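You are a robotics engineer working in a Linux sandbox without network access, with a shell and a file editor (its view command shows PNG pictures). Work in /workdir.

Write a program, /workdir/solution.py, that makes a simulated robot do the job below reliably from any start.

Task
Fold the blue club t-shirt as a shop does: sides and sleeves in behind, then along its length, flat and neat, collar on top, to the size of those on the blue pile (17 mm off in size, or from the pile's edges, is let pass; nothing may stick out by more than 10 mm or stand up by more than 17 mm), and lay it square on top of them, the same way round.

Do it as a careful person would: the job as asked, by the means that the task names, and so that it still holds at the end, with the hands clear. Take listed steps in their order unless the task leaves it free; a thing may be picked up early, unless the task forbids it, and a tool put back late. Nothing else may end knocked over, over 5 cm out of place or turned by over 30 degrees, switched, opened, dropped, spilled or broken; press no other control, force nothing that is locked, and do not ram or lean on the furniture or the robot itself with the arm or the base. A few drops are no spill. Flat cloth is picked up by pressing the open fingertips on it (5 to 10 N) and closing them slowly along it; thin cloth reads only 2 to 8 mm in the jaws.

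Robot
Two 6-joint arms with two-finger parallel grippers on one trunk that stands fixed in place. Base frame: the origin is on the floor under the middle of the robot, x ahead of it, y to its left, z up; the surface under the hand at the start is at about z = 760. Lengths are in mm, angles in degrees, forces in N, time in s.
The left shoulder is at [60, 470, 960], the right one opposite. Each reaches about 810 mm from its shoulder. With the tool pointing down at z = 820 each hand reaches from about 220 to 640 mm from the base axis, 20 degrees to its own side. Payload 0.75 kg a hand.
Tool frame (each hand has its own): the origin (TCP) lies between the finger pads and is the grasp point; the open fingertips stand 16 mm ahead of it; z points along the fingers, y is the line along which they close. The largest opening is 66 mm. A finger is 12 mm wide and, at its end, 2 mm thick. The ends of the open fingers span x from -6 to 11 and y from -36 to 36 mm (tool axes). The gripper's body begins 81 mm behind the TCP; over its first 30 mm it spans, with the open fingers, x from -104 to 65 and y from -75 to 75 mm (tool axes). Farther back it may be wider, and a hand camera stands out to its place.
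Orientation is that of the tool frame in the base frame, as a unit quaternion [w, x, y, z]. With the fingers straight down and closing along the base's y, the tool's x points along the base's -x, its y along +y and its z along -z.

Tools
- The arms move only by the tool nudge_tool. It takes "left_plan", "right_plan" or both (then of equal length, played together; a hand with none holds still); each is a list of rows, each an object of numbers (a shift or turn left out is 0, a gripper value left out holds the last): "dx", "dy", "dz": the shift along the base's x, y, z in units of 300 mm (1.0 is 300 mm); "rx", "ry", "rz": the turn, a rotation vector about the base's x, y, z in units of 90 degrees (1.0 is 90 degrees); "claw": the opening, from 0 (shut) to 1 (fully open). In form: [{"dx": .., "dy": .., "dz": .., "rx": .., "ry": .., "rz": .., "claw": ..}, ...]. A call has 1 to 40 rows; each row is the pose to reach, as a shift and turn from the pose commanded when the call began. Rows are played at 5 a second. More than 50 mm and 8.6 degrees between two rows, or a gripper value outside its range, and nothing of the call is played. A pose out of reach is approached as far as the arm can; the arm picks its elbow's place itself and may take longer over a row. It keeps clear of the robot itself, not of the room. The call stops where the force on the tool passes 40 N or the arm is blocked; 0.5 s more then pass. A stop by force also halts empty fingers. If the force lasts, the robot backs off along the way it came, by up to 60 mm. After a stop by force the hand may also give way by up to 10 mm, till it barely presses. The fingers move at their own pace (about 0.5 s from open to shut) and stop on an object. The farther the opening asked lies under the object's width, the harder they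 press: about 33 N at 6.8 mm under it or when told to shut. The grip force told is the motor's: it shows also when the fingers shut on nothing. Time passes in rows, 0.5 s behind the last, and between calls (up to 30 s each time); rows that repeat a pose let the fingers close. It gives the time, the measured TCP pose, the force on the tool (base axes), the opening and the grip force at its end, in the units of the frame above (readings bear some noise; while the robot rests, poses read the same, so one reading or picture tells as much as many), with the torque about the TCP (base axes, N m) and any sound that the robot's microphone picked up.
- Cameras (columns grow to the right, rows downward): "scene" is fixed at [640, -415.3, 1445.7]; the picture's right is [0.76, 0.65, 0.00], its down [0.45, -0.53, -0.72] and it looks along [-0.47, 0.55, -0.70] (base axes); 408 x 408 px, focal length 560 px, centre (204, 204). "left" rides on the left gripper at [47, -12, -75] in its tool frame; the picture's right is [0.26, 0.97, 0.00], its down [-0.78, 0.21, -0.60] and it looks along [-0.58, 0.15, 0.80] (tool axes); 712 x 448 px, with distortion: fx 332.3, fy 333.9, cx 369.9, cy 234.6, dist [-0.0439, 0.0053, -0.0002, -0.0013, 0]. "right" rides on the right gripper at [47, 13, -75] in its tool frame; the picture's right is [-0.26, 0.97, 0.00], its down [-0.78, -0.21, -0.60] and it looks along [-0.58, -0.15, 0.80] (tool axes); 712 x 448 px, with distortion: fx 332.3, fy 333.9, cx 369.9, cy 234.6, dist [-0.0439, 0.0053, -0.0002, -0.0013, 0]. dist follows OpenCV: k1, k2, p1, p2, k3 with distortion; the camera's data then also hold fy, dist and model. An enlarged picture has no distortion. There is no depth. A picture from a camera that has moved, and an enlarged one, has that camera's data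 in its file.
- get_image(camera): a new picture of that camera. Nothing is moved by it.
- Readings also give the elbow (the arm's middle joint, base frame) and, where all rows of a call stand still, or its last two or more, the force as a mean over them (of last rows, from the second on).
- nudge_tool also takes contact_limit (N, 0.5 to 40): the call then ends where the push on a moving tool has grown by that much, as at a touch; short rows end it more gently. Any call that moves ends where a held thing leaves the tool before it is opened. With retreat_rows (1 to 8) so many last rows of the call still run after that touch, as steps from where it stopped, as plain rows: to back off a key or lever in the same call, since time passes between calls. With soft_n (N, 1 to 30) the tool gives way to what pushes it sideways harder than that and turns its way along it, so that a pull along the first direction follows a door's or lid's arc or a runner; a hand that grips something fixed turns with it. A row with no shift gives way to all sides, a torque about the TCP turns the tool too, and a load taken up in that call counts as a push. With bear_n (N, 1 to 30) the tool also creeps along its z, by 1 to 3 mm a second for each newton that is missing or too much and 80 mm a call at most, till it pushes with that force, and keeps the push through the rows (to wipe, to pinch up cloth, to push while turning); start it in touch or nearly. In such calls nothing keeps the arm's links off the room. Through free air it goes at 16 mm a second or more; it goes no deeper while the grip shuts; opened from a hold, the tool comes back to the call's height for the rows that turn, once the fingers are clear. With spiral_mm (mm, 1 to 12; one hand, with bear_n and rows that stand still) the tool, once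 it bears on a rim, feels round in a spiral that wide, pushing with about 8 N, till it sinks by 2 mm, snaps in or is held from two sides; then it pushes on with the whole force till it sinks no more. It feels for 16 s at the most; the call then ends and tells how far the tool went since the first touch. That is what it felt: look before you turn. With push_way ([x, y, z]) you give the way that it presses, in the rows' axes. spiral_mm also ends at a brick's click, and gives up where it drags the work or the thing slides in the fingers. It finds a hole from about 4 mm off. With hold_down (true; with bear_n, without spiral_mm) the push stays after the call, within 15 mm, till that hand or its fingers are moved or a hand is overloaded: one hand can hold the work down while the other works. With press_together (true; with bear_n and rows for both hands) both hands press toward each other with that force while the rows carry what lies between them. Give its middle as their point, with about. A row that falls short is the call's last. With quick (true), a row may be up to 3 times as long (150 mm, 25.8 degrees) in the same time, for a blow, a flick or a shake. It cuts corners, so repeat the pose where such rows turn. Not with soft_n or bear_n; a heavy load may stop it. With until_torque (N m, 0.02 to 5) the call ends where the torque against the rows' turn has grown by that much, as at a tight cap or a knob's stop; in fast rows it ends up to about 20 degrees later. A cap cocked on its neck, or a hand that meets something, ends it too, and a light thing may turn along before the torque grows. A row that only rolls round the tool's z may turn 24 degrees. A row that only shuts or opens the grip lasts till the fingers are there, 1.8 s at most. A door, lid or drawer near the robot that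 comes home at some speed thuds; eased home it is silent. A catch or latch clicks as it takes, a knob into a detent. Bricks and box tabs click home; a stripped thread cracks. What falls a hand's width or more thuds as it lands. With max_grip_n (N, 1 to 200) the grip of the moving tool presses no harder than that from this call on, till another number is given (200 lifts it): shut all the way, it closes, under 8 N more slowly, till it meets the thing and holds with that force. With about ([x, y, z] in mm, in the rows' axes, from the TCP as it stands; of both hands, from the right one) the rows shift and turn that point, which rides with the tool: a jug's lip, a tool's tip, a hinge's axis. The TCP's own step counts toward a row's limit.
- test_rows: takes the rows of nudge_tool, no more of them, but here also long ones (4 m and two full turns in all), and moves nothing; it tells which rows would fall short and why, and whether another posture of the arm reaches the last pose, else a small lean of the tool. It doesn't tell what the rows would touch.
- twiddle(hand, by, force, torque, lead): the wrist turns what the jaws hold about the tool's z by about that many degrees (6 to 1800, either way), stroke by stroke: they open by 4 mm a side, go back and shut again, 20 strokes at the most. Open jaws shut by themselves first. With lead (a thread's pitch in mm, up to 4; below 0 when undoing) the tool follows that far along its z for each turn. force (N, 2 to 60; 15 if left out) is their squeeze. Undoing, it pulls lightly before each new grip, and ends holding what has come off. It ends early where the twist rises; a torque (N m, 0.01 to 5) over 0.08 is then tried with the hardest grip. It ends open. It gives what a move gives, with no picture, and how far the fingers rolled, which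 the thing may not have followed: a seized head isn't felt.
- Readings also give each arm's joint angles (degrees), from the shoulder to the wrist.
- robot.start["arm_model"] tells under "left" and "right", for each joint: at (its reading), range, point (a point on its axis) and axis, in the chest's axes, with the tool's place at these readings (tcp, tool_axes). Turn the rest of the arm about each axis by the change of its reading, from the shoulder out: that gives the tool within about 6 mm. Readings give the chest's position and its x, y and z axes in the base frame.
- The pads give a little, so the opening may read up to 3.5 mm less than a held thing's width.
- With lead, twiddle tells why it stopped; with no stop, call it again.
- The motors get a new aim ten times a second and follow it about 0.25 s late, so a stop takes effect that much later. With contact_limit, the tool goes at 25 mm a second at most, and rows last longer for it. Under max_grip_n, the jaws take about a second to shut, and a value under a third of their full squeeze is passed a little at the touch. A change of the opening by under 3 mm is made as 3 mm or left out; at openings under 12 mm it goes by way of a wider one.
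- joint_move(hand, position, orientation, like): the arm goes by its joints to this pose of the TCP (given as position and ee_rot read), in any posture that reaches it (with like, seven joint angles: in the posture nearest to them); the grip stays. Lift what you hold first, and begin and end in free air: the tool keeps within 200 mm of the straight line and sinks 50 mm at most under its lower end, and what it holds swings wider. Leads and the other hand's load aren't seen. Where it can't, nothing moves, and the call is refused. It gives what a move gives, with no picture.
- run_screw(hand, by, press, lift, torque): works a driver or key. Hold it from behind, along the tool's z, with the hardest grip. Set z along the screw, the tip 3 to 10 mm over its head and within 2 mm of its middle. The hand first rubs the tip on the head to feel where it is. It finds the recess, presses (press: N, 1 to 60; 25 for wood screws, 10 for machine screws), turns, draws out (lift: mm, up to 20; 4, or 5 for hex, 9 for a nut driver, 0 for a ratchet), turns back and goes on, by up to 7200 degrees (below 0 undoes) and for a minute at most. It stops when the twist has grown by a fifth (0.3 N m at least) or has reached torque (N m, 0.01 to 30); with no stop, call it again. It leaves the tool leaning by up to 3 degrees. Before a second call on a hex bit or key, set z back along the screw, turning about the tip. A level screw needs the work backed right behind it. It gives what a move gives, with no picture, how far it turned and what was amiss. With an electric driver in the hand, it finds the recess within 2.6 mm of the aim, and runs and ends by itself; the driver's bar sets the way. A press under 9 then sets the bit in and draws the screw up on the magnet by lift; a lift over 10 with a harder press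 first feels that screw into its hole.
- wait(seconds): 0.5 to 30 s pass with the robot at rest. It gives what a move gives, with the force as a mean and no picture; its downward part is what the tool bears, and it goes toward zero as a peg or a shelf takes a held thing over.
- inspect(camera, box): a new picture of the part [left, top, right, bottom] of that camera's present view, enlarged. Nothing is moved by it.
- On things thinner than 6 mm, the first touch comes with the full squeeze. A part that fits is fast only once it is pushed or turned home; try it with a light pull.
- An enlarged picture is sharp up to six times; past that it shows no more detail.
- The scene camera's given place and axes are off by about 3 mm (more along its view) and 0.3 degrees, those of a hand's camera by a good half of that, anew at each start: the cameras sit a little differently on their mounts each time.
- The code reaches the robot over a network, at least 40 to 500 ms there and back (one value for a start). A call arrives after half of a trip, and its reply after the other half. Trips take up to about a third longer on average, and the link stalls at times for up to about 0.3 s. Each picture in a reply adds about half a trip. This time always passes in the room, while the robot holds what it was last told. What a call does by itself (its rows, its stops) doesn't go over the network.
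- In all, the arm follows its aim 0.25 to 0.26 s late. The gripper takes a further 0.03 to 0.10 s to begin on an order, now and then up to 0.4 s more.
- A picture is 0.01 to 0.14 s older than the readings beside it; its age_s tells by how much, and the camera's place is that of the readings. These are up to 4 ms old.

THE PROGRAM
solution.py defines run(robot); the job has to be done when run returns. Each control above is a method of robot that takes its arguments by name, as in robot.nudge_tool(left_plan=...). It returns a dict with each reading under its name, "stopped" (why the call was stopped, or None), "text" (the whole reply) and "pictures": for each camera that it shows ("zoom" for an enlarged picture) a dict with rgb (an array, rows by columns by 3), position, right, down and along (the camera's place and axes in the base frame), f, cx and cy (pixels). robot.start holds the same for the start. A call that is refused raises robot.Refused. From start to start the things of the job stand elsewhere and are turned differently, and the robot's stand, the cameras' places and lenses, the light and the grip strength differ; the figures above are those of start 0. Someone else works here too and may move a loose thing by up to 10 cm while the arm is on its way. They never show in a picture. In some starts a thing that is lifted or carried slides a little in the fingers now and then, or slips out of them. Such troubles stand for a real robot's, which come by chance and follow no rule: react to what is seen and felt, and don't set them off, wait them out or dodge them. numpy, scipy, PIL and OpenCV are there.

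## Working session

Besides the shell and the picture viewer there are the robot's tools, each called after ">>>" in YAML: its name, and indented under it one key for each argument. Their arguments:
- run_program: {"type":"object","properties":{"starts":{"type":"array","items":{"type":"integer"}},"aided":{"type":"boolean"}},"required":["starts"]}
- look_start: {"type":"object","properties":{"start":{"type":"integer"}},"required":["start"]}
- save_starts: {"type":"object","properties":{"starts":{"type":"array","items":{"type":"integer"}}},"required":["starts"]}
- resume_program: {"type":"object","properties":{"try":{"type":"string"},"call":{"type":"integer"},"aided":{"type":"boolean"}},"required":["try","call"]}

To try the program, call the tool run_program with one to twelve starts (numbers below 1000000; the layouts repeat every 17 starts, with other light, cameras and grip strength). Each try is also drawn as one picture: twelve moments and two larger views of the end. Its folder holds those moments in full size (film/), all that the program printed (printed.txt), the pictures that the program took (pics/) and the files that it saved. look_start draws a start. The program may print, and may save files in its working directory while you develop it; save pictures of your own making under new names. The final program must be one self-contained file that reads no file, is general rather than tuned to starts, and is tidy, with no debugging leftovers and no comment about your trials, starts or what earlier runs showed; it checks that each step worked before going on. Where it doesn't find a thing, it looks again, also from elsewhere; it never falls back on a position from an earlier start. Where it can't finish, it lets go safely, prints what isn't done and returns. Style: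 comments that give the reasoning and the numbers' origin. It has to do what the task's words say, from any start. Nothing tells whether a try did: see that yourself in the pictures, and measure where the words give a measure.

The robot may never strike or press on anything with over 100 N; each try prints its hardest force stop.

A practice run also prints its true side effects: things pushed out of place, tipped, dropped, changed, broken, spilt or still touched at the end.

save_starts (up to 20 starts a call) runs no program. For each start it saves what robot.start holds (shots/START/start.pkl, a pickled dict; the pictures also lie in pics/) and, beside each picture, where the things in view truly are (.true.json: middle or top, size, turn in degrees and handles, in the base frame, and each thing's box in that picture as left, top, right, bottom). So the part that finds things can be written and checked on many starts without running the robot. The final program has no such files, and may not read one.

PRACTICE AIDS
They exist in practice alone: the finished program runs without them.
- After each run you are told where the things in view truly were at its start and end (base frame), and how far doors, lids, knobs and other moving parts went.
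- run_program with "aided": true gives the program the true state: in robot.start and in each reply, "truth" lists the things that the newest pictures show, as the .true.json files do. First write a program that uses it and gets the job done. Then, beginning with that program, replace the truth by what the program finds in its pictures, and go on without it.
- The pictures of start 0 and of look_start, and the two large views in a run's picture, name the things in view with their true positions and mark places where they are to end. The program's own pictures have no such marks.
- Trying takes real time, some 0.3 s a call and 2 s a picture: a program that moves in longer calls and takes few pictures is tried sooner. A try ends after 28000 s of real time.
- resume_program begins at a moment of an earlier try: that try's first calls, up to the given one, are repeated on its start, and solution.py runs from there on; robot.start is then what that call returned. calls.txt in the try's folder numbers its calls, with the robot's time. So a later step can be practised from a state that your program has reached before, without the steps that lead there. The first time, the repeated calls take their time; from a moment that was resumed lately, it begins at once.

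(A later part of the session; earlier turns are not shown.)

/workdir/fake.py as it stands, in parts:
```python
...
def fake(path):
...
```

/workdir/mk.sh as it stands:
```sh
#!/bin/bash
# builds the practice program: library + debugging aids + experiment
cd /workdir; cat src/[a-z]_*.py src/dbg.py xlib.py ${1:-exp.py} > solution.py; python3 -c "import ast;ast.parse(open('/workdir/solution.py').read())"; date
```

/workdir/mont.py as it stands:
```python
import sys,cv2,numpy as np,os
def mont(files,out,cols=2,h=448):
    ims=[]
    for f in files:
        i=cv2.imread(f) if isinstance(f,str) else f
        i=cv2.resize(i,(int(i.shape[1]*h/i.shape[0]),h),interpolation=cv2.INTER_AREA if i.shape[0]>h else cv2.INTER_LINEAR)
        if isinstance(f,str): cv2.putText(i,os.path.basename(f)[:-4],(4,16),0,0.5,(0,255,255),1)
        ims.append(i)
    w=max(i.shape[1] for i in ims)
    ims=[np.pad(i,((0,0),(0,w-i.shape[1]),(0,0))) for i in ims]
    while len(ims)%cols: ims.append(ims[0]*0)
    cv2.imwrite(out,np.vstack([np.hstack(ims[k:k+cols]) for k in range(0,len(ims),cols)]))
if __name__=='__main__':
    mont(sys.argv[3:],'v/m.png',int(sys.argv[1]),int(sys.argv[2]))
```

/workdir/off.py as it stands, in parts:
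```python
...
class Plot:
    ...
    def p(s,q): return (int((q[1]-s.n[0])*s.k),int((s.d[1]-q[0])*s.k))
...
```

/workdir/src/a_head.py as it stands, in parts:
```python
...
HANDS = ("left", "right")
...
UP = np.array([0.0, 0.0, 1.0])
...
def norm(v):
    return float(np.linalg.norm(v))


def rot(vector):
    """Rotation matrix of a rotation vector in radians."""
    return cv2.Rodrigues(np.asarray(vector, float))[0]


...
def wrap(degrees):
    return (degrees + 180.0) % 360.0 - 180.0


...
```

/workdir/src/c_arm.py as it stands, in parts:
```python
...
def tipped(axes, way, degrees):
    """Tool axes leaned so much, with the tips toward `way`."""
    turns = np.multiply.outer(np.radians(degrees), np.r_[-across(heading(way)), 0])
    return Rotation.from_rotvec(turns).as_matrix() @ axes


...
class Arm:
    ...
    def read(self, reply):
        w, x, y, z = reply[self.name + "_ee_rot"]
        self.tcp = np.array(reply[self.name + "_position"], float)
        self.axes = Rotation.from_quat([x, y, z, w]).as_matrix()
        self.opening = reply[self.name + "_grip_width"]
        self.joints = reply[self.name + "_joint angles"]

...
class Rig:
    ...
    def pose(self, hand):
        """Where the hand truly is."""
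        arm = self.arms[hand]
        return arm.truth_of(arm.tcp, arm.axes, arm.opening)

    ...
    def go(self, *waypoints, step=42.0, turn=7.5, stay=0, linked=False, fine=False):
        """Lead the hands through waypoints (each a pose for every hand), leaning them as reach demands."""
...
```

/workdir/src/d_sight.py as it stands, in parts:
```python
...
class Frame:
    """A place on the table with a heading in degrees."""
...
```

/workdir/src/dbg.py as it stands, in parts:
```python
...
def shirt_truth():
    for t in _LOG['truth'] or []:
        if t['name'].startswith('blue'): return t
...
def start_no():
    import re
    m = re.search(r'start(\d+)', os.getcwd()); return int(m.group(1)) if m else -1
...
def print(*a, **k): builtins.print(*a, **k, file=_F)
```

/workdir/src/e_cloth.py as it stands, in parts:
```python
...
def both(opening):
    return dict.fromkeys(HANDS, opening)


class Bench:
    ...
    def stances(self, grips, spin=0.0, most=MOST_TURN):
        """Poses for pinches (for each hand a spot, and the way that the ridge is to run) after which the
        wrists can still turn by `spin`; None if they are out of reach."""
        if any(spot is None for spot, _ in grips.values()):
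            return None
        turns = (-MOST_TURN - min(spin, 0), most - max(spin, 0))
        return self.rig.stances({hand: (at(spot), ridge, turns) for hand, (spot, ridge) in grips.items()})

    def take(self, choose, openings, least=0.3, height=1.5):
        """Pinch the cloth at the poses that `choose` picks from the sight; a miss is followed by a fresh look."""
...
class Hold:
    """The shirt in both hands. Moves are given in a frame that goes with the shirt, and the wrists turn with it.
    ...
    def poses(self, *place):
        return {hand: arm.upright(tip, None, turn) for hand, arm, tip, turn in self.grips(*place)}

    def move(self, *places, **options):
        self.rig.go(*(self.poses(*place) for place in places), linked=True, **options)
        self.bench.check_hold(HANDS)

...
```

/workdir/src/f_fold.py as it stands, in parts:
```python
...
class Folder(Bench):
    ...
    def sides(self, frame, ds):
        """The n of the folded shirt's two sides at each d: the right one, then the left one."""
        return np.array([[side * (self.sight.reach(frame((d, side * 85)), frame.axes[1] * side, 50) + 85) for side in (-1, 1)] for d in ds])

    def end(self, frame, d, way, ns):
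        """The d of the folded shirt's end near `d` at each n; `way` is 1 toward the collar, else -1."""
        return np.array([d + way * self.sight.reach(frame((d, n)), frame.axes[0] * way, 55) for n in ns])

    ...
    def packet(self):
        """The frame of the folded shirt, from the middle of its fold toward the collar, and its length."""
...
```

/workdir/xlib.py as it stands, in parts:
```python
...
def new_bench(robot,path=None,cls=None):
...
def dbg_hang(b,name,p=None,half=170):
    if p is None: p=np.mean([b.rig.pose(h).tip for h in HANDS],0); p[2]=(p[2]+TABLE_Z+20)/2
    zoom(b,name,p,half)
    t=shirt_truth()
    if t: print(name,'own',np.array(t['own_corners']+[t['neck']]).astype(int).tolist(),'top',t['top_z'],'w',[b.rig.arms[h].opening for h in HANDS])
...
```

```bash
cd /workdir && cp exp.py old/exp042.py && cat > exp.py <<'E'
RESUME={1:'/workdir/runs/042_start1/ready.pkl'}
def setup(b):
    b.hem_bite=34; b.bite=46; b.inset=17; b.side_in=18; b.sweep=None; b.squeeze=None; b.gap=20; b.land=-80; b.top=42; b.even=1; b.least=1.0; b.totals=(166,177)
    b.patience=400; b.gather=60; b.cuff=8
def hang_test(self):
    packets = []
    def choose():
        frame, length = self.packet()
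        packets.append((frame, length))
        ns = self.sides(frame, (25, 35, 45)).mean(0) + (self.side_in, -self.side_in)
        ds = [np.median(self.end(frame, 0, -1, n * np.linspace(0.55, 1, 7))) + self.inset for n in ns]
        return self.stances({hand: (frame((d, n)), frame.angle + 90) for hand, d, n in zip(HANDS, ds, ns)},
                            wrap(self.pile.angle + 180 - frame.angle) + 35, 90)
    self.take(choose, both(self.bite), self.least, 1.0)
    lying, length = packets[-1]
    hold = Hold(self, lying)
    n, ahead, free = hold.n + (-2, 2), self.even * (hold.d - hold.d.mean()), length - 8
    laid = Frame((450,-70), 180)
    high = free + 50 - ahead
    hold.move((lying, hold.d, n, 45), (lying, 0.2 * free + 0.7 * ahead, n, 0.6 * free - 0.7 * ahead), (lying, 0.45 * free, n, 0.9 * free - ahead),
              (lying, 0.6 * free, n, high), (laid, 0, n, high), step=22, stay=2)
    def report(name):
        self.rig.robot.get_image(camera='left'); t=shirt_truth()
        P=[self.rig.pose(h) for h in HANDS]; c=(P[0].tip+P[1].tip)/2
        own=np.array(t['own_corners']+[t['neck']])-c
        print('CFG',name,'gap hem %d sleeves %d'%(own[0,1]-own[1,1],own[3,1]-own[2,1]),own.round().astype(int).tolist(),'corners y',np.round(np.array(t['corners'])[:,1]-c[1]),'z axes',[p.axes[:,2] for p in P],'span',round(norm(P[0].tip-P[1].tip)),[self.rig.arms[h].opening for h in HANDS])
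        dbg_hang(self,'c_'+name)
    report('base')
    def cfg(name,tilt=0,slack=0,roll=0,yaw=0):
        P=hold.poses(laid,0,n+(slack/2,-slack/2),high)
        for h,s in zip(HANDS,(1,-1)):
            ax=rot(UP*np.radians(yaw*s))@P[h].axes
            P[h].axes=tipped(tipped(ax,90*s,roll),0,tilt)
        self.rig.go(P,linked=True,step=22,stay=2); report(name)
    cfg('t30',tilt=30); cfg('t60',tilt=60); cfg('t80',tilt=80); cfg('t0'); cfg('t-35',tilt=-35)
    cfg('taut',slack=-8); cfg('slack20',slack=20); cfg('slack20yaw+',slack=20,yaw=25); cfg('slack20yaw-',slack=20,yaw=-25)
    cfg('rollin',roll=-35); cfg('rollin_slack',roll=-35,slack=20); cfg('end')
def run(robot):
    k=start_no()
    b=new_bench(robot,RESUME[k],Mover); setup(b)
    hang_test(b)
E
cat > t27.py <<'E'
exec(open('fake.py').read()); exec(open('exp.py').read())
b=fake(RESUME[1]); setup(b); b.rig.robot._r.get_image=lambda **k:{}
hang_test(b)
E
python3 t27.py | cut -c1-250; ./mk.sh
```

```text
DBG packet [ 396.1 -113.7] -84 width [189.5 189.5 183.  179.5 177.5 179. ] fold [-109.5 -106.5 -107.5 -104.  -103.5] collar [ 99.5 107.  112.5 107.5 106.  104.  103.5 103.  113.  115.  114.  114.  114. ]
   #131 t=3.9000000000000004 real=0 n=16  l:[303.4, -30.9, 850.3] w=66.0 F=0 r:[465.1, -19.9, 851.2] w=66.0 F=0 spare {'left': 5.5, 'right': 0.7} gap 15 l f6 l28 r f6 l8
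   #132 t=5.0 real=0 n=2  l:[303.5, -30.9, 802.3] w=46.0 F=0 r:[465.2, -19.6, 803.2] w=46.0 F=0 spare {'left': 2.4, 'right': 0.9} gap 17 l f6 l28 r f6 l7
   #133 t=6.1 real=0 n=2  l:[303.4, -31.0, 796.4] w=46.0 F=0 r:[465.3, -19.7, 797.2] w=46.0 F=0 spare {'left': 2.5, 'right': 0.9} gap 19 l f6 l27 r f6 l7
   #134 t=7.199999999999999 real=0 n=2  l:[303.5, -31.2, 776.4] w=46.0 F=0 r:[465.3, -19.6, 777.4] w=46.0 F=0 spare {'left': 2.8, 'right': 0.3} gap 21 l f6 l27 r f6 l7
   #135 t=8.1 real=0 n=1  l:[303.5, -31.2, 776.4] w=3 F=0 r:[465.3, -19.6, 777.4] w=3 F=0 spare {'left': 2.9, 'right': 0.3} gap 22 l f6 l27 r f6 l7
DBG pinch {'left': (array([-0.1,  0.2,  1.1]), 3, 6, 28), 'right': (array([-0.2, -0.2,  1.2]), 3, 6, 8)}
   #136 t=15.4 real=0 n=33  l:[446.0, 11.7, 1041.9] w=3 F=0 r:[450.0, -153.3, 1035.0] w=3 F=0 spare {'left': 0.7, 'right': 0.2} gap 14 l f-87 l21 r f-89 l0
CFG base gap hem 39 sleeves -25 [[-56, -110, -248], [1, -150, -258], [-72, -42, -247], [-24, -67, -258], [-30, -139, -261]] corners y [  56. -136. -148.   64.] z axes [array([ 0.2, -0.3, -0.9]), array([-0.,  0., -1.])] span 160 [3, 3]
   #138 t=17.5 real=0 n=7  l:[441.7, 11.3, 1040.1] w=3 F=0 r:[442.0, -153.3, 1032.8] w=3 F=0 spare {'left': 2.3, 'right': 7.0} gap 14 l f-79 l35 r f-89 l30
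CFG t30 gap hem 39 sleeves -25 [[-56, -110, -248], [1, -150, -258], [-72, -42, -247], [-24, -67, -258], [-30, -139, -261]] corners y [  56. -136. -148.   64.] z axes [array([ 0.5, -0.3, -0.8]), array([ 0.5,  0. , -0.9])] span 161 [3, 3]
   #140 t=19.6 real=0 n=7  l:[436.1, 11.7, 1034.5] w=3 F=0 r:[436.1, -153.3, 1027.0] w=3 F=0 spare {'left': 11.9, 'right': 23.7} gap 14 l f-47 l64 r f-89 l59
CFG t60 gap hem 39 sleeves -25 [[-56, -110, -248], [1, -150, -258], [-72, -42, -247], [-24, -67, -258], [-30, -139, -261]] corners y [  56. -136. -148.   64.] z axes [array([ 0.9, -0.3, -0.4]), array([ 0.9,  0. , -0.5])] span 161 [3, 3]
DBG close -5.075885425379596 [ 450.     9.6 1026.3] [ 450.  -150.8 1019. ]
DBG close -2.3055505332801687 [ 450.     9.6 1026.3] [ 450.  -150.8 1019. ]
   #142 t=21.700000000000003 real=0 n=7  l:[434.3, 9.5, 1030.3] w=3 F=0 r:[434.5, -153.1, 1022.9] w=3 F=0 spare {'left': -0.3, 'right': 0.3} gap 0 l f-15 l81 r f-77 l76
CFG t80 gap hem 40 sleeves -25 [[-56, -110, -248], [1, -150, -258], [-72, -42, -247], [-24, -67, -258], [-30, -139, -261]] corners y [  56. -136. -148.   64.] z axes [array([ 1. , -0.1, -0.1]), array([ 1. , -0. , -0.2])] span 160 [3, 3]
   #144 t=25.400000000000002 real=0 n=15  l:[446.0, 11.7, 1041.9] w=3 F=0 r:[450.0, -153.3, 1035.0] w=3 F=0 spare {'left': 0.2, 'right': 3.8} gap 6 l f-87 l21 r f-89 l0
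CFG t0 gap hem 39 sleeves -25 [[-56, -110, -248], [1, -150, -258], [-72, -42, -247], [-24, -67, -258], [-30, -139, -261]] corners y [  56. -136. -148.   64.] z axes [array([ 0.2, -0.3, -0.9]), array([-0.,  0., -1.])] span 160 [3, 3]
   #146 t=27.3 real=0 n=6  l:[451.2, 16.5, 1040.9] w=3 F=0 r:[455.1, -156.6, 1033.2] w=3 F=0 spare {'left': 0.6, 'right': 0.2} gap 38 l f-101 l34 r f-83 l22
CFG t-35 gap hem 39 sleeves -25 [[-56, -110, -248], [1, -150, -258], [-72, -42, -247], [-24, -67, -258], [-30, -139, -261]] corners y [  56. -136. -148.   64.] z axes [array([-0.1, -0.6, -0.8]), array([-0.3,  0.2, -0.9])] span 160 [3, 3]
   #148 t=29.2 real=0 n=6  l:[446.2, 15.5, 1042.0] w=3 F=0 r:[450.0, -157.3, 1035.0] w=3 F=0 spare {'left': 0.5, 'right': 1.2} gap 28 l f-88 l21 r f-89 l0
CFG taut gap hem 40 sleeves -25 [[-56, -110, -248], [1, -150, -258], [-72, -42, -247], [-24, -67, -258], [-30, -139, -261]] corners y [  56. -136. -148.   64.] z axes [array([ 0.2, -0.3, -0.9]), array([ 0., -0., -1.])] span 169 [3, 3]
   #150 t=30.7 real=0 n=4  l:[445.9, 3.6, 1041.5] w=3 F=0 r:[450.0, -143.3, 1035.0] w=3 F=0 spare {'left': 2.0, 'right': 2.7} gap 15 l f-86 l27 r f-89 l0
CFG slack20 gap hem 40 sleeves -25 [[-56, -110, -248], [1, -150, -258], [-72, -42, -247], [-24, -67, -258], [-30, -139, -261]] corners y [  56. -136. -148.   64.] z axes [array([ 0.2, -0.4, -0.9]), array([-0.,  0., -1.])] span 141 [3, 3]
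   #152 t=32.6 real=0 n=6  l:[446.8, 5.1, 1041.2] w=3 F=0 r:[448.9, -143.0, 1035.0] w=3 F=0 spare {'left': 4.2, 'right': 2.8} gap 15 l f-63 l32 r f-114 l0
CFG slack20yaw+ gap hem 40 sleeves -25 [[-56, -110, -248], [1, -150, -258], [-72, -42, -247], [-24, -67, -258], [-30, -139, -261]] corners y [  56. -136. -148.   64.] z axes [array([ 0.3, -0.5, -0.8]), array([-0.,  0., -1.])] span 140 [3, 3]
   #154 t=35.1 real=0 n=9  l:[444.9, 3.7, 1041.1] w=3 F=0 r:[451.1, -143.0, 1035.0] w=3 F=0 spare {'left': 3.7, 'right': 2.6} gap 15 l f-110 l27 r f-64 l0
CFG slack20yaw- gap hem 40 sleeves -25 [[-56, -110, -248], [1, -150, -258], [-72, -42, -247], [-24, -67, -258], [-30, -139, -261]] corners y [  56. -136. -148.   64.] z axes [array([ 0.2, -0.4, -0.9]), array([-0.,  0., -1.])] span 140 [3, 3]
   #156 t=37.4 real=0 n=8  l:[450.0, 16.7, 1040.9] w=3 F=0 r:[450.0, -162.0, 1030.6] w=3 F=0 spare {'left': 3.3, 'right': 4.7} gap 31 l f-90 l34 r f-89 l35
CFG rollin gap hem 40 sleeves -25 [[-56, -110, -248], [1, -150, -258], [-72, -42, -247], [-24, -67, -258], [-30, -139, -261]] corners y [  56. -136. -148.   64.] z axes [array([-0. , -0.6, -0.8]), array([ 0. ,  0.6, -0.8])] span 161 [3, 3]
   #158 t=38.699999999999996 real=0 n=3  l:[450.0, 6.7, 1040.9] w=3 F=0 r:[450.0, -152.0, 1030.6] w=3 F=0 spare {'left': 2.9, 'right': 18.7} gap 101 l f-90 l34 r f-89 l34
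CFG rollin_slack gap hem 40 sleeves -25 [[-56, -110, -248], [1, -150, -258], [-72, -42, -247], [-24, -67, -258], [-30, -139, -261]] corners y [  56. -136. -148.   64.] z axes [array([-0. , -0.6, -0.8]), array([ 0. ,  0.6, -0.8])] span 141 [3, 3]
   #160 t=40.8 real=0 n=7  l:[446.0, 11.7, 1041.9] w=3 F=0 r:[450.0, -153.3, 1035.0] w=3 F=0 spare {'left': 0.7, 'right': 3.8} gap 22 l f-87 l21 r f-89 l0
CFG end gap hem 39 sleeves -25 [[-56, -110, -248], [1, -150, -258], [-72, -42, -247], [-24, -67, -258], [-30, -139, -261]] corners y [  56. -136. -148.   64.] z axes [array([ 0.2, -0.3, -0.9]), array([-0., -0., -1.])] span 160 [3, 3]
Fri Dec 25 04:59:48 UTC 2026
```

```bash
cd /workdir && sed -i "s/ cfg('t80',tilt=80);//" exp.py && ./mk.sh
```

```text
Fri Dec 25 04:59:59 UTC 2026
```

>>> resume_program:
  try: "042_start1"
  call: 130
  aided: true

```text
start 1: the program ran to its end; ended at 346 s after 57 calls; force stops 0; side effects: club pile was pushed out of place; club tee is still touched; picture: runs/043_start1/film.png
truly, at the start (base frame, mm): blue club t-shirt middle [395.0, 77.0, 782.0], its own corners (two of the hem, then the upper outer ends) [[450.0, 80.0, 763.0], [389.0, 73.0, 762.0], [389.0, 147.0, 761.0], [392.0, -46.0, 761.0]], the middle of its top edge [340.0, 62.0, 762.0], 22% lying open; folded club t-shirt middle [445.0, 362.0, 791.0], turned -61.0 degrees; folded club t-shirt middle [451.0, 366.0, 770.0], turned -64.0 degrees
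truly, at the end (base frame, mm): blue club t-shirt middle [452.0, -77.0, 931.0], its own corners (two of the hem, then the upper outer ends) [[430.0, -3.0, 832.0], [418.0, -173.0, 835.0], [441.0, -85.0, 900.0], [462.0, -84.0, 859.0]], the middle of its top edge [470.0, -97.0, 818.0], 11% lying open; folded club t-shirt middle [427.0, 165.0, 791.0], turned -92.0 degrees; folded club t-shirt middle [436.0, 175.0, 770.0], turned -92.0 degrees
truly, parts that move: pliers handle turns from 0 (shut) to 32 (open) degrees: -0 at the start, -0 to -0 on the way, -0 at the end
```

```bash
cd /workdir; d=$(ls -d runs/043*); grep -v '^   #' $d/log.txt | cut -c1-300; python3 mont.py 6 320 $(ls -tr $d/z_c_*.png)
```

```text
DBG packet [ 396.1 -113.7] -84 width [189.5 189.5 183.  179.5 177.5 179. ] fold [-109.5 -106.5 -107.5 -104.  -103.5] collar [ 99.5 107.  112.5 107.5 106.  104.  103.5 103.  113.  115.  114.  114.  114. ]
DBG pinch {'left': (array([ 0.7, -3.3,  6.8]), 6.1, 6, 28), 'right': (array([ 5.3, -1.4,  6.7]), 7.7, 6, 8)}
CFG base gap hem 144 sleeves -20 [[-16, 59, -182], [-26, -85, -188], [-15, 5, -109], [7, -15, -151], [17, -13, -203]] corners y [-85. -93.  96. 113.] z axes [array([ 0.2, -0.3, -0.9]), array([ 0., -0., -1.])] span 161 [5.3, 7.0]
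c_base own [[436, -15, 835], [430, -160, 829], [437, -69, 908], [460, -89, 866], [471, -87, 815]] top 1037.0 w [5.3, 7.0]
CFG t30 gap hem 149 sleeves -14 [[-13, 62, -188], [-5, -87, -192], [-7, 0, -111], [13, -14, -156], [27, -22, -201]] corners y [ 109.  -89. -103.   89.] z axes [array([ 0.5, -0.2, -0.8]), array([ 0.5, -0. , -0.9])] span 162 [5.1, 7.0]
c_t30 own [[437, -11, 828], [443, -159, 824], [442, -73, 905], [463, -87, 860], [477, -95, 815]] top 1033.0 w [5.1, 7.0]
CFG t60 gap hem 134 sleeves -14 [[5, 51, -186], [3, -83, -194], [2, 0, -111], [26, -14, -146], [39, -17, -194]] corners y [ 94. -91. -95.  91.] z axes [array([ 0.9, -0.2, -0.5]), array([ 0.8, -0. , -0.6])] span 159 [5.1, 7.0]
c_t60 own [[452, -23, 833], [451, -157, 825], [450, -74, 908], [474, -88, 873], [486, -91, 825]] top 1036.0 w [5.1, 7.0]
CFG t0 gap hem 157 sleeves -12 [[-19, 64, -187], [-30, -93, -187], [-14, 0, -112], [8, -12, -157], [17, -18, -203]] corners y [ -85. -100.   92.  109.] z axes [array([ 0.2, -0.3, -0.9]), array([ 0., -0., -1.])] span 165 [5.0, 6.9]
c_t0 own [[432, -11, 834], [421, -167, 834], [437, -75, 909], [459, -87, 864], [469, -93, 818]] top 1041.0 w [5.0, 6.9]
CFG t-35 gap hem 151 sleeves -12 [[-27, 58, -182], [-39, -93, -179], [-16, 0, -108], [7, -12, -151], [15, -16, -201]] corners y [-91. -96.  84. 103.] z axes [array([-0.1, -0.5, -0.8]), array([-0.3,  0.2, -0.9])] span 162 [5.0, 6.9]
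c_t-35 own [[427, -18, 837], [414, -169, 842], [437, -76, 912], [461, -88, 870], [470, -92, 819]] top 1044.0 w [5.0, 6.9]
CFG taut gap hem 170 sleeves -5 [[-19, 72, -191], [-31, -98, -183], [-13, -5, -114], [7, -10, -163], [18, -26, -203]] corners y [ -96. -107.   86.  111.] z axes [array([ 0.2, -0.3, -0.9]), array([-0., -0., -1.])] span 167 [5.0, 6.9]
c_taut own [[435, -3, 824], [421, -174, 831], [439, -81, 901], [459, -86, 852], [472, -102, 813]] top 1037.0 w [5.0, 6.9]
CFG slack20 gap hem 152 sleeves -9 [[-14, 60, -193], [-30, -92, -181], [-14, -7, -118], [5, -16, -164], [25, -27, -204]] corners y [ -82. -111.   83.  100.] z axes [array([ 0.2, -0.4, -0.9]), array([ 0., -0., -1.])] span 145 [5.0, 6.9]
c_slack20 own [[435, -15, 825], [422, -169, 837], [436, -82, 900], [455, -91, 854], [473, -102, 814]] top 1041.0 w [5.0, 6.9]
CFG slack20yaw+ gap hem 134 sleeves -16 [[-17, 54, -185], [-38, -80, -185], [2, 3, -117], [22, -13, -155], [26, -16, -203]] corners y [ -72. -100.   83.  103.] z axes [array([ 0.2, -0.4, -0.9]), array([-0., -0., -1.])] span 147 [5.0, 6.7]
c_slack20yaw+ own [[436, -22, 833], [413, -155, 833], [454, -73, 901], [474, -90, 863], [478, -92, 815]] top 1038.0 w [5.0, 6.7]
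CFG slack20yaw- gap hem 168 sleeves -14 [[-5, 71, -192], [-28, -97, -185], [-19, -4, -119], [1, -18, -163], [18, -23, -204]] corners y [ -91. -102.   84.  106.] z axes [array([ 0.2, -0.4, -0.9]), array([-0., -0., -1.])] span 146 [5.0, 6.7]
c_slack20yaw- own [[446, -4, 831], [422, -172, 838], [432, -79, 904], [451, -93, 860], [468, -98, 819]] top 1045.0 w [5.0, 6.7]
CFG rollin gap hem 137 sleeves -15 [[-24, 53, -186], [-31, -84, -180], [-12, -7, -109], [7, -22, -151], [40, -27, -196]] corners y [  93.  -82. -104.   81.] z axes [array([-0. , -0.6, -0.8]), array([-0. ,  0.6, -0.8])] span 162 [4.8, 6.7]
c_rollin own [[427, -23, 830], [418, -159, 836], [438, -83, 907], [457, -98, 865], [491, -103, 820]] top 1041.0 w [4.8, 6.7]
CFG rollin_slack gap hem 127 sleeves -17 [[-26, 48, -185], [-29, -79, -181], [-13, -3, -110], [6, -20, -151], [39, -27, -198]] corners y [ 84. -77. -98.  73.] z axes [array([-0. , -0.6, -0.8]), array([ 0. ,  0.6, -0.8])] span 148 [4.8, 6.7]
c_rollin_slack own [[428, -27, 835], [424, -152, 839], [440, -78, 910], [460, -96, 869], [494, -102, 822]] top 1046.0 w [4.8, 6.7]
CFG end gap hem 170 sleeves 1 [[-18, 73, -189], [-31, -97, -186], [-9, -9, -121], [13, -8, -162], [22, -21, -203]] corners y [ -85. -103.   91.  110.] z axes [array([ 0.2, -0.3, -0.9]), array([ 0., -0., -1.])] span 162 [4.8, 6.7]
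c_end own [[430, -3, 832], [418, -173, 835], [441, -85, 900], [462, -84, 859], [469, -97, 818]] top 1040.0 w [4.8, 6.7]
```

View /workdir/v/m.png

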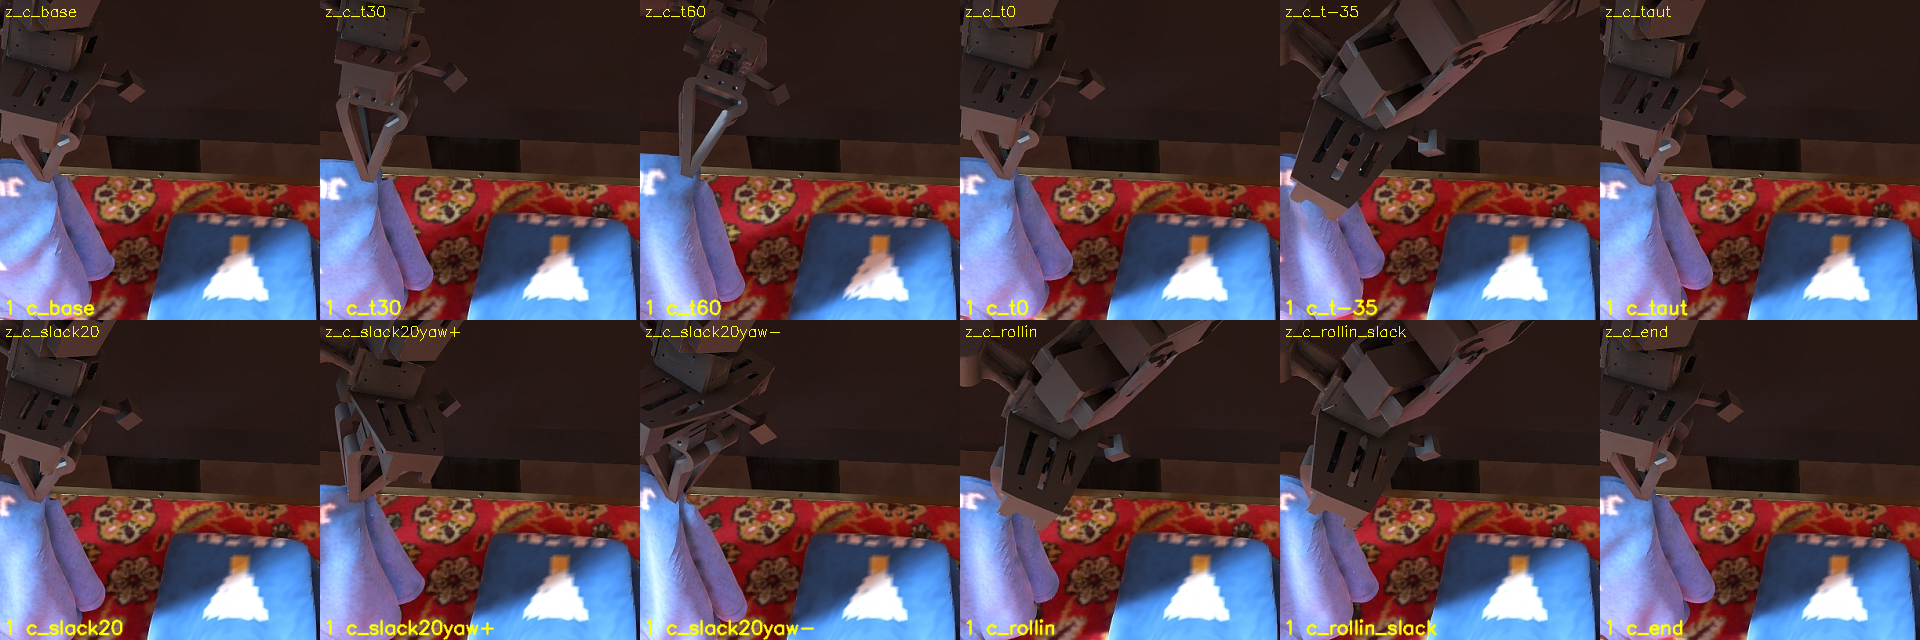

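```bash
cd /workdir
for k in 0 1 4 6 8 10 11 13 14; do echo "== $k"; grep -E 'DBG low |DBG pushed|TROUBLE in push|DBG pile \[|stopped|Stopped|^stacked pile' runs/042_start$k/log.txt | sed 's/DBG low //; s/array//g; s/\(\] -\?[0-9]*\.[0-9]\)[0-9]*$/\1/' | cut -c1-230 | awk '/^(True|False)/{gsub(/[\[\]]/,""); printf "%s%d ", ($1=="True"?"":"?"), $4-760; next} {print}'; done | cut -c1-260
```

```text
== 0
DBG pile [568.4 215.4   1.3] [(([572., 216.]), 1.0, 0, 791.0), (([582., 219.]), -2.0, 0, 770.0)]
45 18 9 ?21 DBG pushed 180.0 150.0 0.0 [418.4 211.9   1.3]
DBG pile [421.2 191.4  10.2] [(([419., 191.]), 11.0, 0, 791.0), (([439., 205.]), 7.0, 0, 770.0)]
62 29    #154 t=338.4 real=1 n=7  l:[401.5, 307.3, 775.9] w=66.0 F=[6.5, -4.1, -1.5] stops so far: 1, the hardest at 40 N | stopped in row 4 (left hand): the force on the tool passed its limit at 40 N (the readings are from after the st
TROUBLE in push a move was stopped: stopped in row 4 (left hand): the force on the tool passed its limit at 40 N (the readings are from after the stop); the commanded pose is now the measured one
DBG pushed 270.0 30.0 -7.199999999999999 [421.2 191.4  10.2]
DBG pile [421.3 191.1  10.1] [(([419., 191.]), 11.0, 0, 791.0), (([439., 205.]), 7.0, 0, 770.0)]
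57 28 ?3 DBG pushed 270.0 30.0 -7.199999999999999 [424.7 161.3   2.9]
DBG pile [424.1 165.1   5.2] [(([420., 164.]), 5.0, 0, 791.0), (([441., 174.]), 2.0, 0, 770.0)]
stacked pile [(([420., 164.]), 5.0, 0, 791.0), (([441., 174.]), 2.0, 0, 770.0)] seen [424.1 165.1   5.2]
?55 ?23    #210 t=450.6 real=2 n=11  l:[286.0, 148.7, 780.2] w=65.8 F=[-0.2, 1.7, 1.5] stops so far: 2, the hardest at 43 N | stopped in row 6 (left hand): the force on the tool passed its limit at 43 N (the readings are from after the st
TROUBLE in push a move was stopped: stopped in row 6 (left hand): the force on the tool passed its limit at 43 N (the readings are from after the stop); the commanded pose is now the measured one
DBG pushed 0.0 140.0 -16.8 [424.1 165.1   5.2]
DBG pile [445.  161.1 -77.6] [(([420., 164.]), 5.0, 0, 791.0), (([441., 174.]), 2.0, 0, 770.0)]
55 25 ?2 ?2 DBG pushed 0.0 130.0 31.2 [506.1  46.4 -46.4]
DBG pile [502.2  51.4 129.8] [(([480.,  39.]), 37.0, 0, 791.0), (([490.,  52.]), 33.0, 0, 770.0)]
?43 ?40    #240 t=496.5 real=24 n=5  l:[521.7, 3.3, 782.2] w=65.8 F=[7.8, -7.7, 3.4] stops so far: 3, the hardest at 43 N | stopped in row 5 (left hand): the force on the tool passed its limit at 40 N (the readings are from after the stop
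TROUBLE in push a move was stopped: stopped in row 5 (left hand): the force on the tool passed its limit at 40 N (the readings are from after the stop); the commanded pose is now the measured one
DBG pushed 0.0 220.0 -52.8 [502.2  51.4 129.8]
DBG pile [460.4 121.2 117.4] [(([439., 124.]), 20.0, 0, 791.0), (([469.,  87.]), 25.0, 0, 770.0)]
56 21 13 7 8 10 DBG pushed 0.0 280.0 -67.2 [490.5 399.6  50.2]
DBG pile [ 488.7  399.3 -123. ] [(([486., 428.]), -42.0, 0, 791.0), (([470., 394.]), -37.0, 0, 770.0)]
== 1
DBG pile [443.  362.   29.5] [(([445., 362.]), 29.0, 0, 791.0), (([451., 366.]), 26.0, 0, 770.0)]
57 26 1 DBG pushed 180.0 50.0 -12.0 [397.1 342.1  17.5]
DBG pile [391.1 333.5  20.1] [(([392., 333.]), 20.0, 0, 791.0), (([400., 343.]), 17.0, 0, 770.0)]
61 31 ?2 ?2 ?3 DBG pushed 270.0 160.0 -19.2 [420.3 176.2   0.9]
DBG pile [425.2 166.5  -1.5] [(([427., 165.]), -2.0, 0, 791.0), (([436., 175.]), -2.0, 0, 770.0)]
stacked pile [(([427., 165.]), -2.0, 0, 791.0), (([436., 175.]), -2.0, 0, 770.0)] seen [425.2 166.5  -1.5]
47 17 3 7 10 DBG pushed 90.0 180.0 21.599999999999998 [396.1 344.1  20.1]
DBG pile [409.1 358.3 -63.1] [(([398., 348.]), 22.0, 0, 791.0), (([410., 349.]), 21.0, 0, 770.0)]
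58 29 ?3 DBG pushed 0.0 20.0 4.8 [418.9 340.9 -58.3]
DBG pile [381.  363.9  29.2] [(([398., 347.]), 23.0, 0, 791.0), (([410., 349.]), 22.0, 0, 770.0)]
60 28    #194 t=415.6 real=9 n=7  l:[342.2, 445.9, 779.4] w=65.3 F=[0.4, 0.8, 5.7] stops so far: 1, the hardest at 40 N | stopped in row 7 (left hand): the force on the tool passed its limit at 40 N (the readings are from after the stop
TROUBLE in push a move was stopped: stopped in row 7 (left hand): the force on the tool passed its limit at 40 N (the readings are from after the stop); the commanded pose is now the measured one
DBG pushed 270.0 30.0 0.0 [381.  363.9  29.2]
DBG pile [385.  361.1  29.6] [(([398., 347.]), 23.0, 0, 791.0), (([410., 349.]), 22.0, 0, 770.0)]
55 24 ?2 DBG pushed 270.0 30.0 3.5999999999999996 [400.6 335.5  33.2]
DBG pile [390.6 345.9  30.4] [(([406., 335.]), 25.0, 0, 791.0), (([416., 341.]), 23.0, 0, 770.0)]
== 4
DBG pile [466.2 293.3 -27.5] [(([464., 293.]), -27.0, 0, 791.0), (([473., 297.]), -30.0, 0, 770.0)]
57 30 ?3 ?3 DBG pushed 270.0 150.0 27.0 [429.8 147.7  -0.5]
DBG pile [432.3 144.1  -0.5] [(([432., 144.]), -1.0, 0, 791.0), (([442., 144.]), -3.0, 0, 770.0)]
stacked pile [(([432., 143.]), -1.0, 0, 791.0), (([442., 144.]), -3.0, 0, 770.0)] seen [432.3 144.1  -0.5]
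48 19 6 5 DBG pushed 90.0 150.0 -27.0 [468.5 289.7 -27.5]
DBG pile [ 480.   296.8 -110.3] [(([464., 297.]), -23.0, 0, 791.0), (([471., 293.]), -26.0, 0, 770.0)]
51 20 1 6 DBG pushed 270.0 90.0 21.599999999999998 [391.2 311.7 -88.7]
DBG pile [371.5 333.3  93.2] [(([358., 318.]), 4.0, 0, 791.0), (([372., 316.]), 1.0, 0, 770.0)]
55 27 5 5 4 3 DBG pushed 0.0 240.0 -57.599999999999994 [475.2 549.8  35.6]
== 6
DBG pile [426.6 359.4  -1.6] [(([427., 360.]), -2.0, 0, 791.0), (([437., 360.]), -5.0, 0, 770.0)]
56 25 ?5 ?4 ?4 DBG pushed 270.0 180.0 0.0 [421.7 179.5  -1.6]
DBG pile [424.6 167.4  -2. ] [(([426., 164.]), -3.0, 0, 791.0), (([436., 171.]), -5.0, 0, 770.0)]
stacked pile [(([426., 164.]), -3.0, 0, 791.0), (([436., 171.]), -5.0, 0, 770.0)] seen [424.6 167.4  -2. ]
48 16 4 5 7 DBG pushed 90.0 190.0 0.0 [431.4 357.3  -2. ]
DBG pile [444.2 374.2 -83.1] [(([431., 362.]), 2.0, 0, 791.0), (([442., 359.]), 0.0, 0, 770.0)]
50 27 3 DBG pushed 270.0 60.0 14.399999999999999 [386.  359.6 -68.7]
DBG pile [372.8 353.8 -73.4] [(([364., 340.]), 14.0, 0, 791.0), (([376., 345.]), 12.0, 0, 770.0)]
58 ?29    #244 t=579.9 real=8 n=9  l:[252.8, 322.0, 780.2] w=66.0 F=[-2.6, 4.4, 2.8] stops so far: 1, the hardest at 71 N | stopped in row 3 (left hand): the force on the tool passed its limit at 71 N (the readings are from after the sto
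TROUBLE in push a move was stopped: stopped in row 3 (left hand): the force on the tool passed its limit at 71 N (the readings are from after the stop); the commanded pose is now the measured one
DBG pushed 90.0 40.0 9.6 [372.8 353.8 -73.4]
DBG pile [359.8 371.2  24.7] [(([373., 343.]), 16.0, 0, 791.0), (([376., 345.]), 12.0, 0, 770.0)]
57 ?40 TROUBLE in push an arm has fallen short
DBG pushed 0.0 70.0 -16.8 [359.8 371.2  24.7]
DBG pile [359.6 369.9  25.4] [(([373., 343.]), 16.0, 0, 791.0), (([376., 345.]), 12.0, 0, 770.0)]
== 8
DBG pile [514.9 262.7  17.3] [(([517., 263.]), 17.0, 0, 791.0), (([527., 274.]), 14.0, 0, 770.0)]
54 18 5 ?7 DBG pushed 180.0 110.0 -6.6 [408.2 236.   10.7]
DBG pile [400.2 232.2  13.6] [(([401., 233.]), 13.0, 0, 791.0), (([410., 245.]), 10.0, 0, 770.0)]
62 30 ?1 DBG pushed 270.0 50.0 -12.0 [406.9 182.6   1.6]
DBG pile [401.9 186.5   1.7] [(([403., 187.]), 1.0, 0, 791.0), (([412., 191.]), -1.0, 0, 770.0)]
stacked pile [(([403., 187.]), 1.0, 0, 791.0), (([412., 191.]), -1.0, 0, 770.0)] seen [401.9 186.5   1.7]
50 20 2 DBG pushed 90.0 50.0 9.0 [396.5 236.2  10.7]
DBG pile [405.5 240.1  12.8] [(([394., 242.]), 13.0, 0, 791.0), (([404., 249.]), 9.0, 0, 770.0)]
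59 28 ?2 ?2 DBG pushed 0.0 110.0 6.6 [511.2 270.5  19.4]
DBG pile [523.3 267.7  17.5] [(([509., 268.]), 19.0, 0, 791.0), (([509., 272.]), 17.0, 0, 770.0)]
== 10
DBG pile [501.8 251.3  -5.2] [(([503., 250.]), -5.0, 0, 791.0), (([513., 248.]), -8.0, 0, 770.0)]
58 27 ?4 ?4 DBG pushed 270.0 110.0 0.0 [491.8 141.8  -5.2]
DBG pile [494.4 142.5  -5.8] [(([497., 139.]), -5.0, 0, 791.0), (([506., 137.]), -8.0, 0, 770.0)]
stacked pile [(([497., 139.]), -6.0, 0, 791.0), (([506., 137.]), -8.0, 0, 770.0)] seen [494.4 142.5  -5.8]
== 11
DBG pile [483.2 356.9  15.1] [(([484., 356.]), 14.0, 0, 791.0), (([494., 369.]), 12.0, 0, 770.0)]
49 22 6 DBG pushed 180.0 70.0 -16.8 [413.7 348.8  -1.7]
DBG pile [405.5 340.    1.6] [(([406., 340.]), 1.0, 0, 791.0), (([414., 344.]), -2.0, 0, 770.0)]
60 28 ?4 ?3 ?3 DBG pushed 270.0 160.0 0.0 [410.  180.1   1.6]
DBG pile [416.4 183.2   2.6] [(([417., 183.]), 2.0, 0, 791.0), (([424., 186.]), -1.0, 0, 770.0)]
stacked pile [(([417., 183.]), 2.0, 0, 791.0), (([424., 186.]), -1.0, 0, 770.0)] seen [416.4 183.2   2.6]
55 26    #194 t=542.2 real=1 n=7  l:[273.8, 176.2, 782.1] w=66.0 F=[1.3, -1.0, 0.3] stops so far: 1, the hardest at 44 N | stopped in row 4 (left hand): the force on the tool passed its limit at 44 N (the readings are from after the sto
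TROUBLE in push a move was stopped: stopped in row 4 (left hand): the force on the tool passed its limit at 44 N (the readings are from after the stop); the commanded pose is now the measured one
DBG pushed 0.0 90.0 0.0 [416.4 183.2   2.6]
DBG pile [413.6 187.1   1.3] [(([417., 183.]), 2.0, 0, 791.0), (([424., 186.]), -1.0, 0, 770.0)]
46 19 1 4 DBG pushed 90.0 150.0 9.0 [398.6 336.4  10.3]
DBG pile [392.6 348.1   7.3] [(([402., 344.]), 13.0, 0, 791.0), (([410., 348.]), 12.0, 0, 770.0)]
58 28 ?2 DBG pushed 270.0 10.0 2.4 [394.1 338.2   9.7]
DBG pile [395.4 343.7   9. ] [(([401., 338.]), 12.0, 0, 791.0), (([410., 348.]), 12.0, 0, 770.0)]
57 29    #231 t=620.4 real=1 n=7  l:[251.7, 320.8, 782.0] w=65.6 F=[-3.3, 4.7, 8.4] stops so far: 2, the hardest at 47 N | stopped in row 3 (left hand): the force on the tool passed its limit at 47 N (the readings are from after the sto
TROUBLE in push a move was stopped: stopped in row 3 (left hand): the force on the tool passed its limit at 47 N (the readings are from after the stop); the commanded pose is now the measured one
DBG pushed 0.0 90.0 5.3999999999999995 [395.4 343.7   9. ]
DBG pile [396.8 344.1  10. ] [(([401., 338.]), 12.0, 0, 791.0), (([410., 348.]), 12.0, 0, 770.0)]
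== 13
DBG pile [590.4 356.8  26.9] [(([594., 359.]), 26.0, 0, 791.0), (([601., 364.]), 23.0, 0, 770.0)]
52 24 5 12 DBG pushed 180.0 120.0 -28.799999999999997 [473.2 330.9  -1.9]
DBG pile [463.1 315.6   7.7] [(([463., 318.]), 7.0, 0, 791.0), (([478., 328.]), 4.0, 0, 770.0)]
58 29 ?2 ?2 ?2 DBG pushed 270.0 160.0 -9.6 [471.3 155.8  -1.9]
DBG pile [478.9 150.2  -1.5] [(([479., 151.]), -2.0, 0, 791.0), (([494., 155.]), -4.0, 0, 770.0)]
stacked pile [(([479., 151.]), -2.0, 0, 791.0), (([494., 155.]), -4.0, 0, 770.0)] seen [478.9 150.2  -1.5]
44 16 6 5 6 DBG pushed 90.0 180.0 0.0 [483.5 330.2  -1.5]
DBG pile [478.2 339.4  -3.9] [(([481., 345.]), 4.0, 0, 791.0), (([500., 335.]), 0.0, 0, 770.0)]
58 24 ?2 DBG pushed 270.0 10.0 2.4 [477.8 329.4  -1.5]
DBG pile [479.7 332.5   0.8] [(([473., 331.]), 1.0, 0, 791.0), (([499., 334.]), 0.0, 0, 770.0)]
60 ?29    #196 t=420.5 real=10 n=9  l:[336.8, 326.1, 780.2] w=65.2 F=[-1.3, 0.0, 7.2] stops so far: 1, the hardest at 58 N | stopped in row 4 (left hand): the force on the tool passed its limit at 58 N (the readings are from after the st
TROUBLE in push a move was stopped: stopped in row 4 (left hand): the force on the tool passed its limit at 58 N (the readings are from after the stop); the commanded pose is now the measured one
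DBG pushed 0.0 110.0 26.4 [479.7 332.5   0.8]
DBG pile [480.1 332.3   0.8] [(([473., 331.]), 1.0, 0, 791.0), (([499., 334.]), 0.0, 0, 770.0)]
54 ?23    #207 t=438.6 real=18 n=9  l:[372.8, 321.1, 779.7] w=64.8 F=[-0.5, -1.1, 5.2] stops so far: 2, the hardest at 58 N | stopped in row 7 (left hand): the force on the tool passed its limit at 46 N (the readings are from after the s
TROUBLE in push a move was stopped: stopped in row 7 (left hand): the force on the tool passed its limit at 46 N (the readings are from after the stop); the commanded pose is now the measured one
DBG pushed 0.0 110.0 26.4 [480.1 332.3   0.8]
DBG pile [492.8 331.3   5.2] [(([499., 331.]), 4.0, 0, 791.0), (([502., 335.]), 1.0, 0, 770.0)]
== 14
DBG pile [573.5 223.2 -16.2] [(([577., 222.]), -17.0, 0, 791.0), (([587., 223.]), -19.0, 0, 770.0)]
55 29 ?3 ?4 DBG pushed 270.0 80.0 14.399999999999999 [560.9 144.2  -1.8]
DBG pile [563.5 134.7   0.1] [(([567., 134.]), -2.0, 0, 791.0), (([577., 134.]), -4.0, 0, 770.0)]
43 27 11 7 DBG pushed 180.0 100.0 0.0 [463.5 134.5   0.1]
DBG pile [449.4 117.4   4.2] [(([447., 112.]), 8.0, 0, 791.0), (([465., 124.]), 0.0, 0, 770.0)]
stacked pile [(([447., 112.]), 8.0, 0, 791.0), (([465., 124.]), 0.0, 0, 770.0)] seen [449.4 117.4   4.2]
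55 27 ?5 ?3 DBG pushed 0.0 90.0 -21.599999999999998 [538.8 107.2 -17.4]
DBG pile [549.2 104.9  71.6] [(([535.,  98.]), -10.0, 0, 791.0), (([537., 103.]), -14.0, 0, 770.0)]
41 ?25 12 9 DBG pushed 90.0 120.0 -28.799999999999997 [448.3 169.8  42.8]
DBG pile [414.7 188.2 -34.3] [(([398., 179.]), -36.0, 0, 792.0), (([418., 169.]), -37.0, 0, 770.0)]
56 25 ?3 ?4 DBG pushed 90.0 90.0 10.799999999999999 [458.1 267.  -23.5]
DBG pile [458.8 272.6 -21.7] [(([451., 283.]), -19.0, 0, 791.0), (([473., 269.]), -21.0, 0, 770.0)]
58 27    #221 t=440.1 real=11 n=9  l:[335.7, 322.8, 778.3] w=65.7 F=[1.0, -1.2, 5.3] stops so far: 1, the hardest at 50 N | stopped in row 5 (left hand): the force on the tool passed its limit at 50 N (the readings are from after the st
TROUBLE in push a move was stopped: stopped in row 5 (left hand): the force on the tool passed its limit at 50 N (the readings are from after the stop); the commanded pose is now the measured one
DBG pushed 0.0 120.0 7.199999999999999 [458.8 272.6 -21.7]
DBG pile [459.5 271.4 -21.9] [(([456., 281.]), -17.0, 0, 791.0), (([473., 269.]), -21.0, 0, 770.0)]
```

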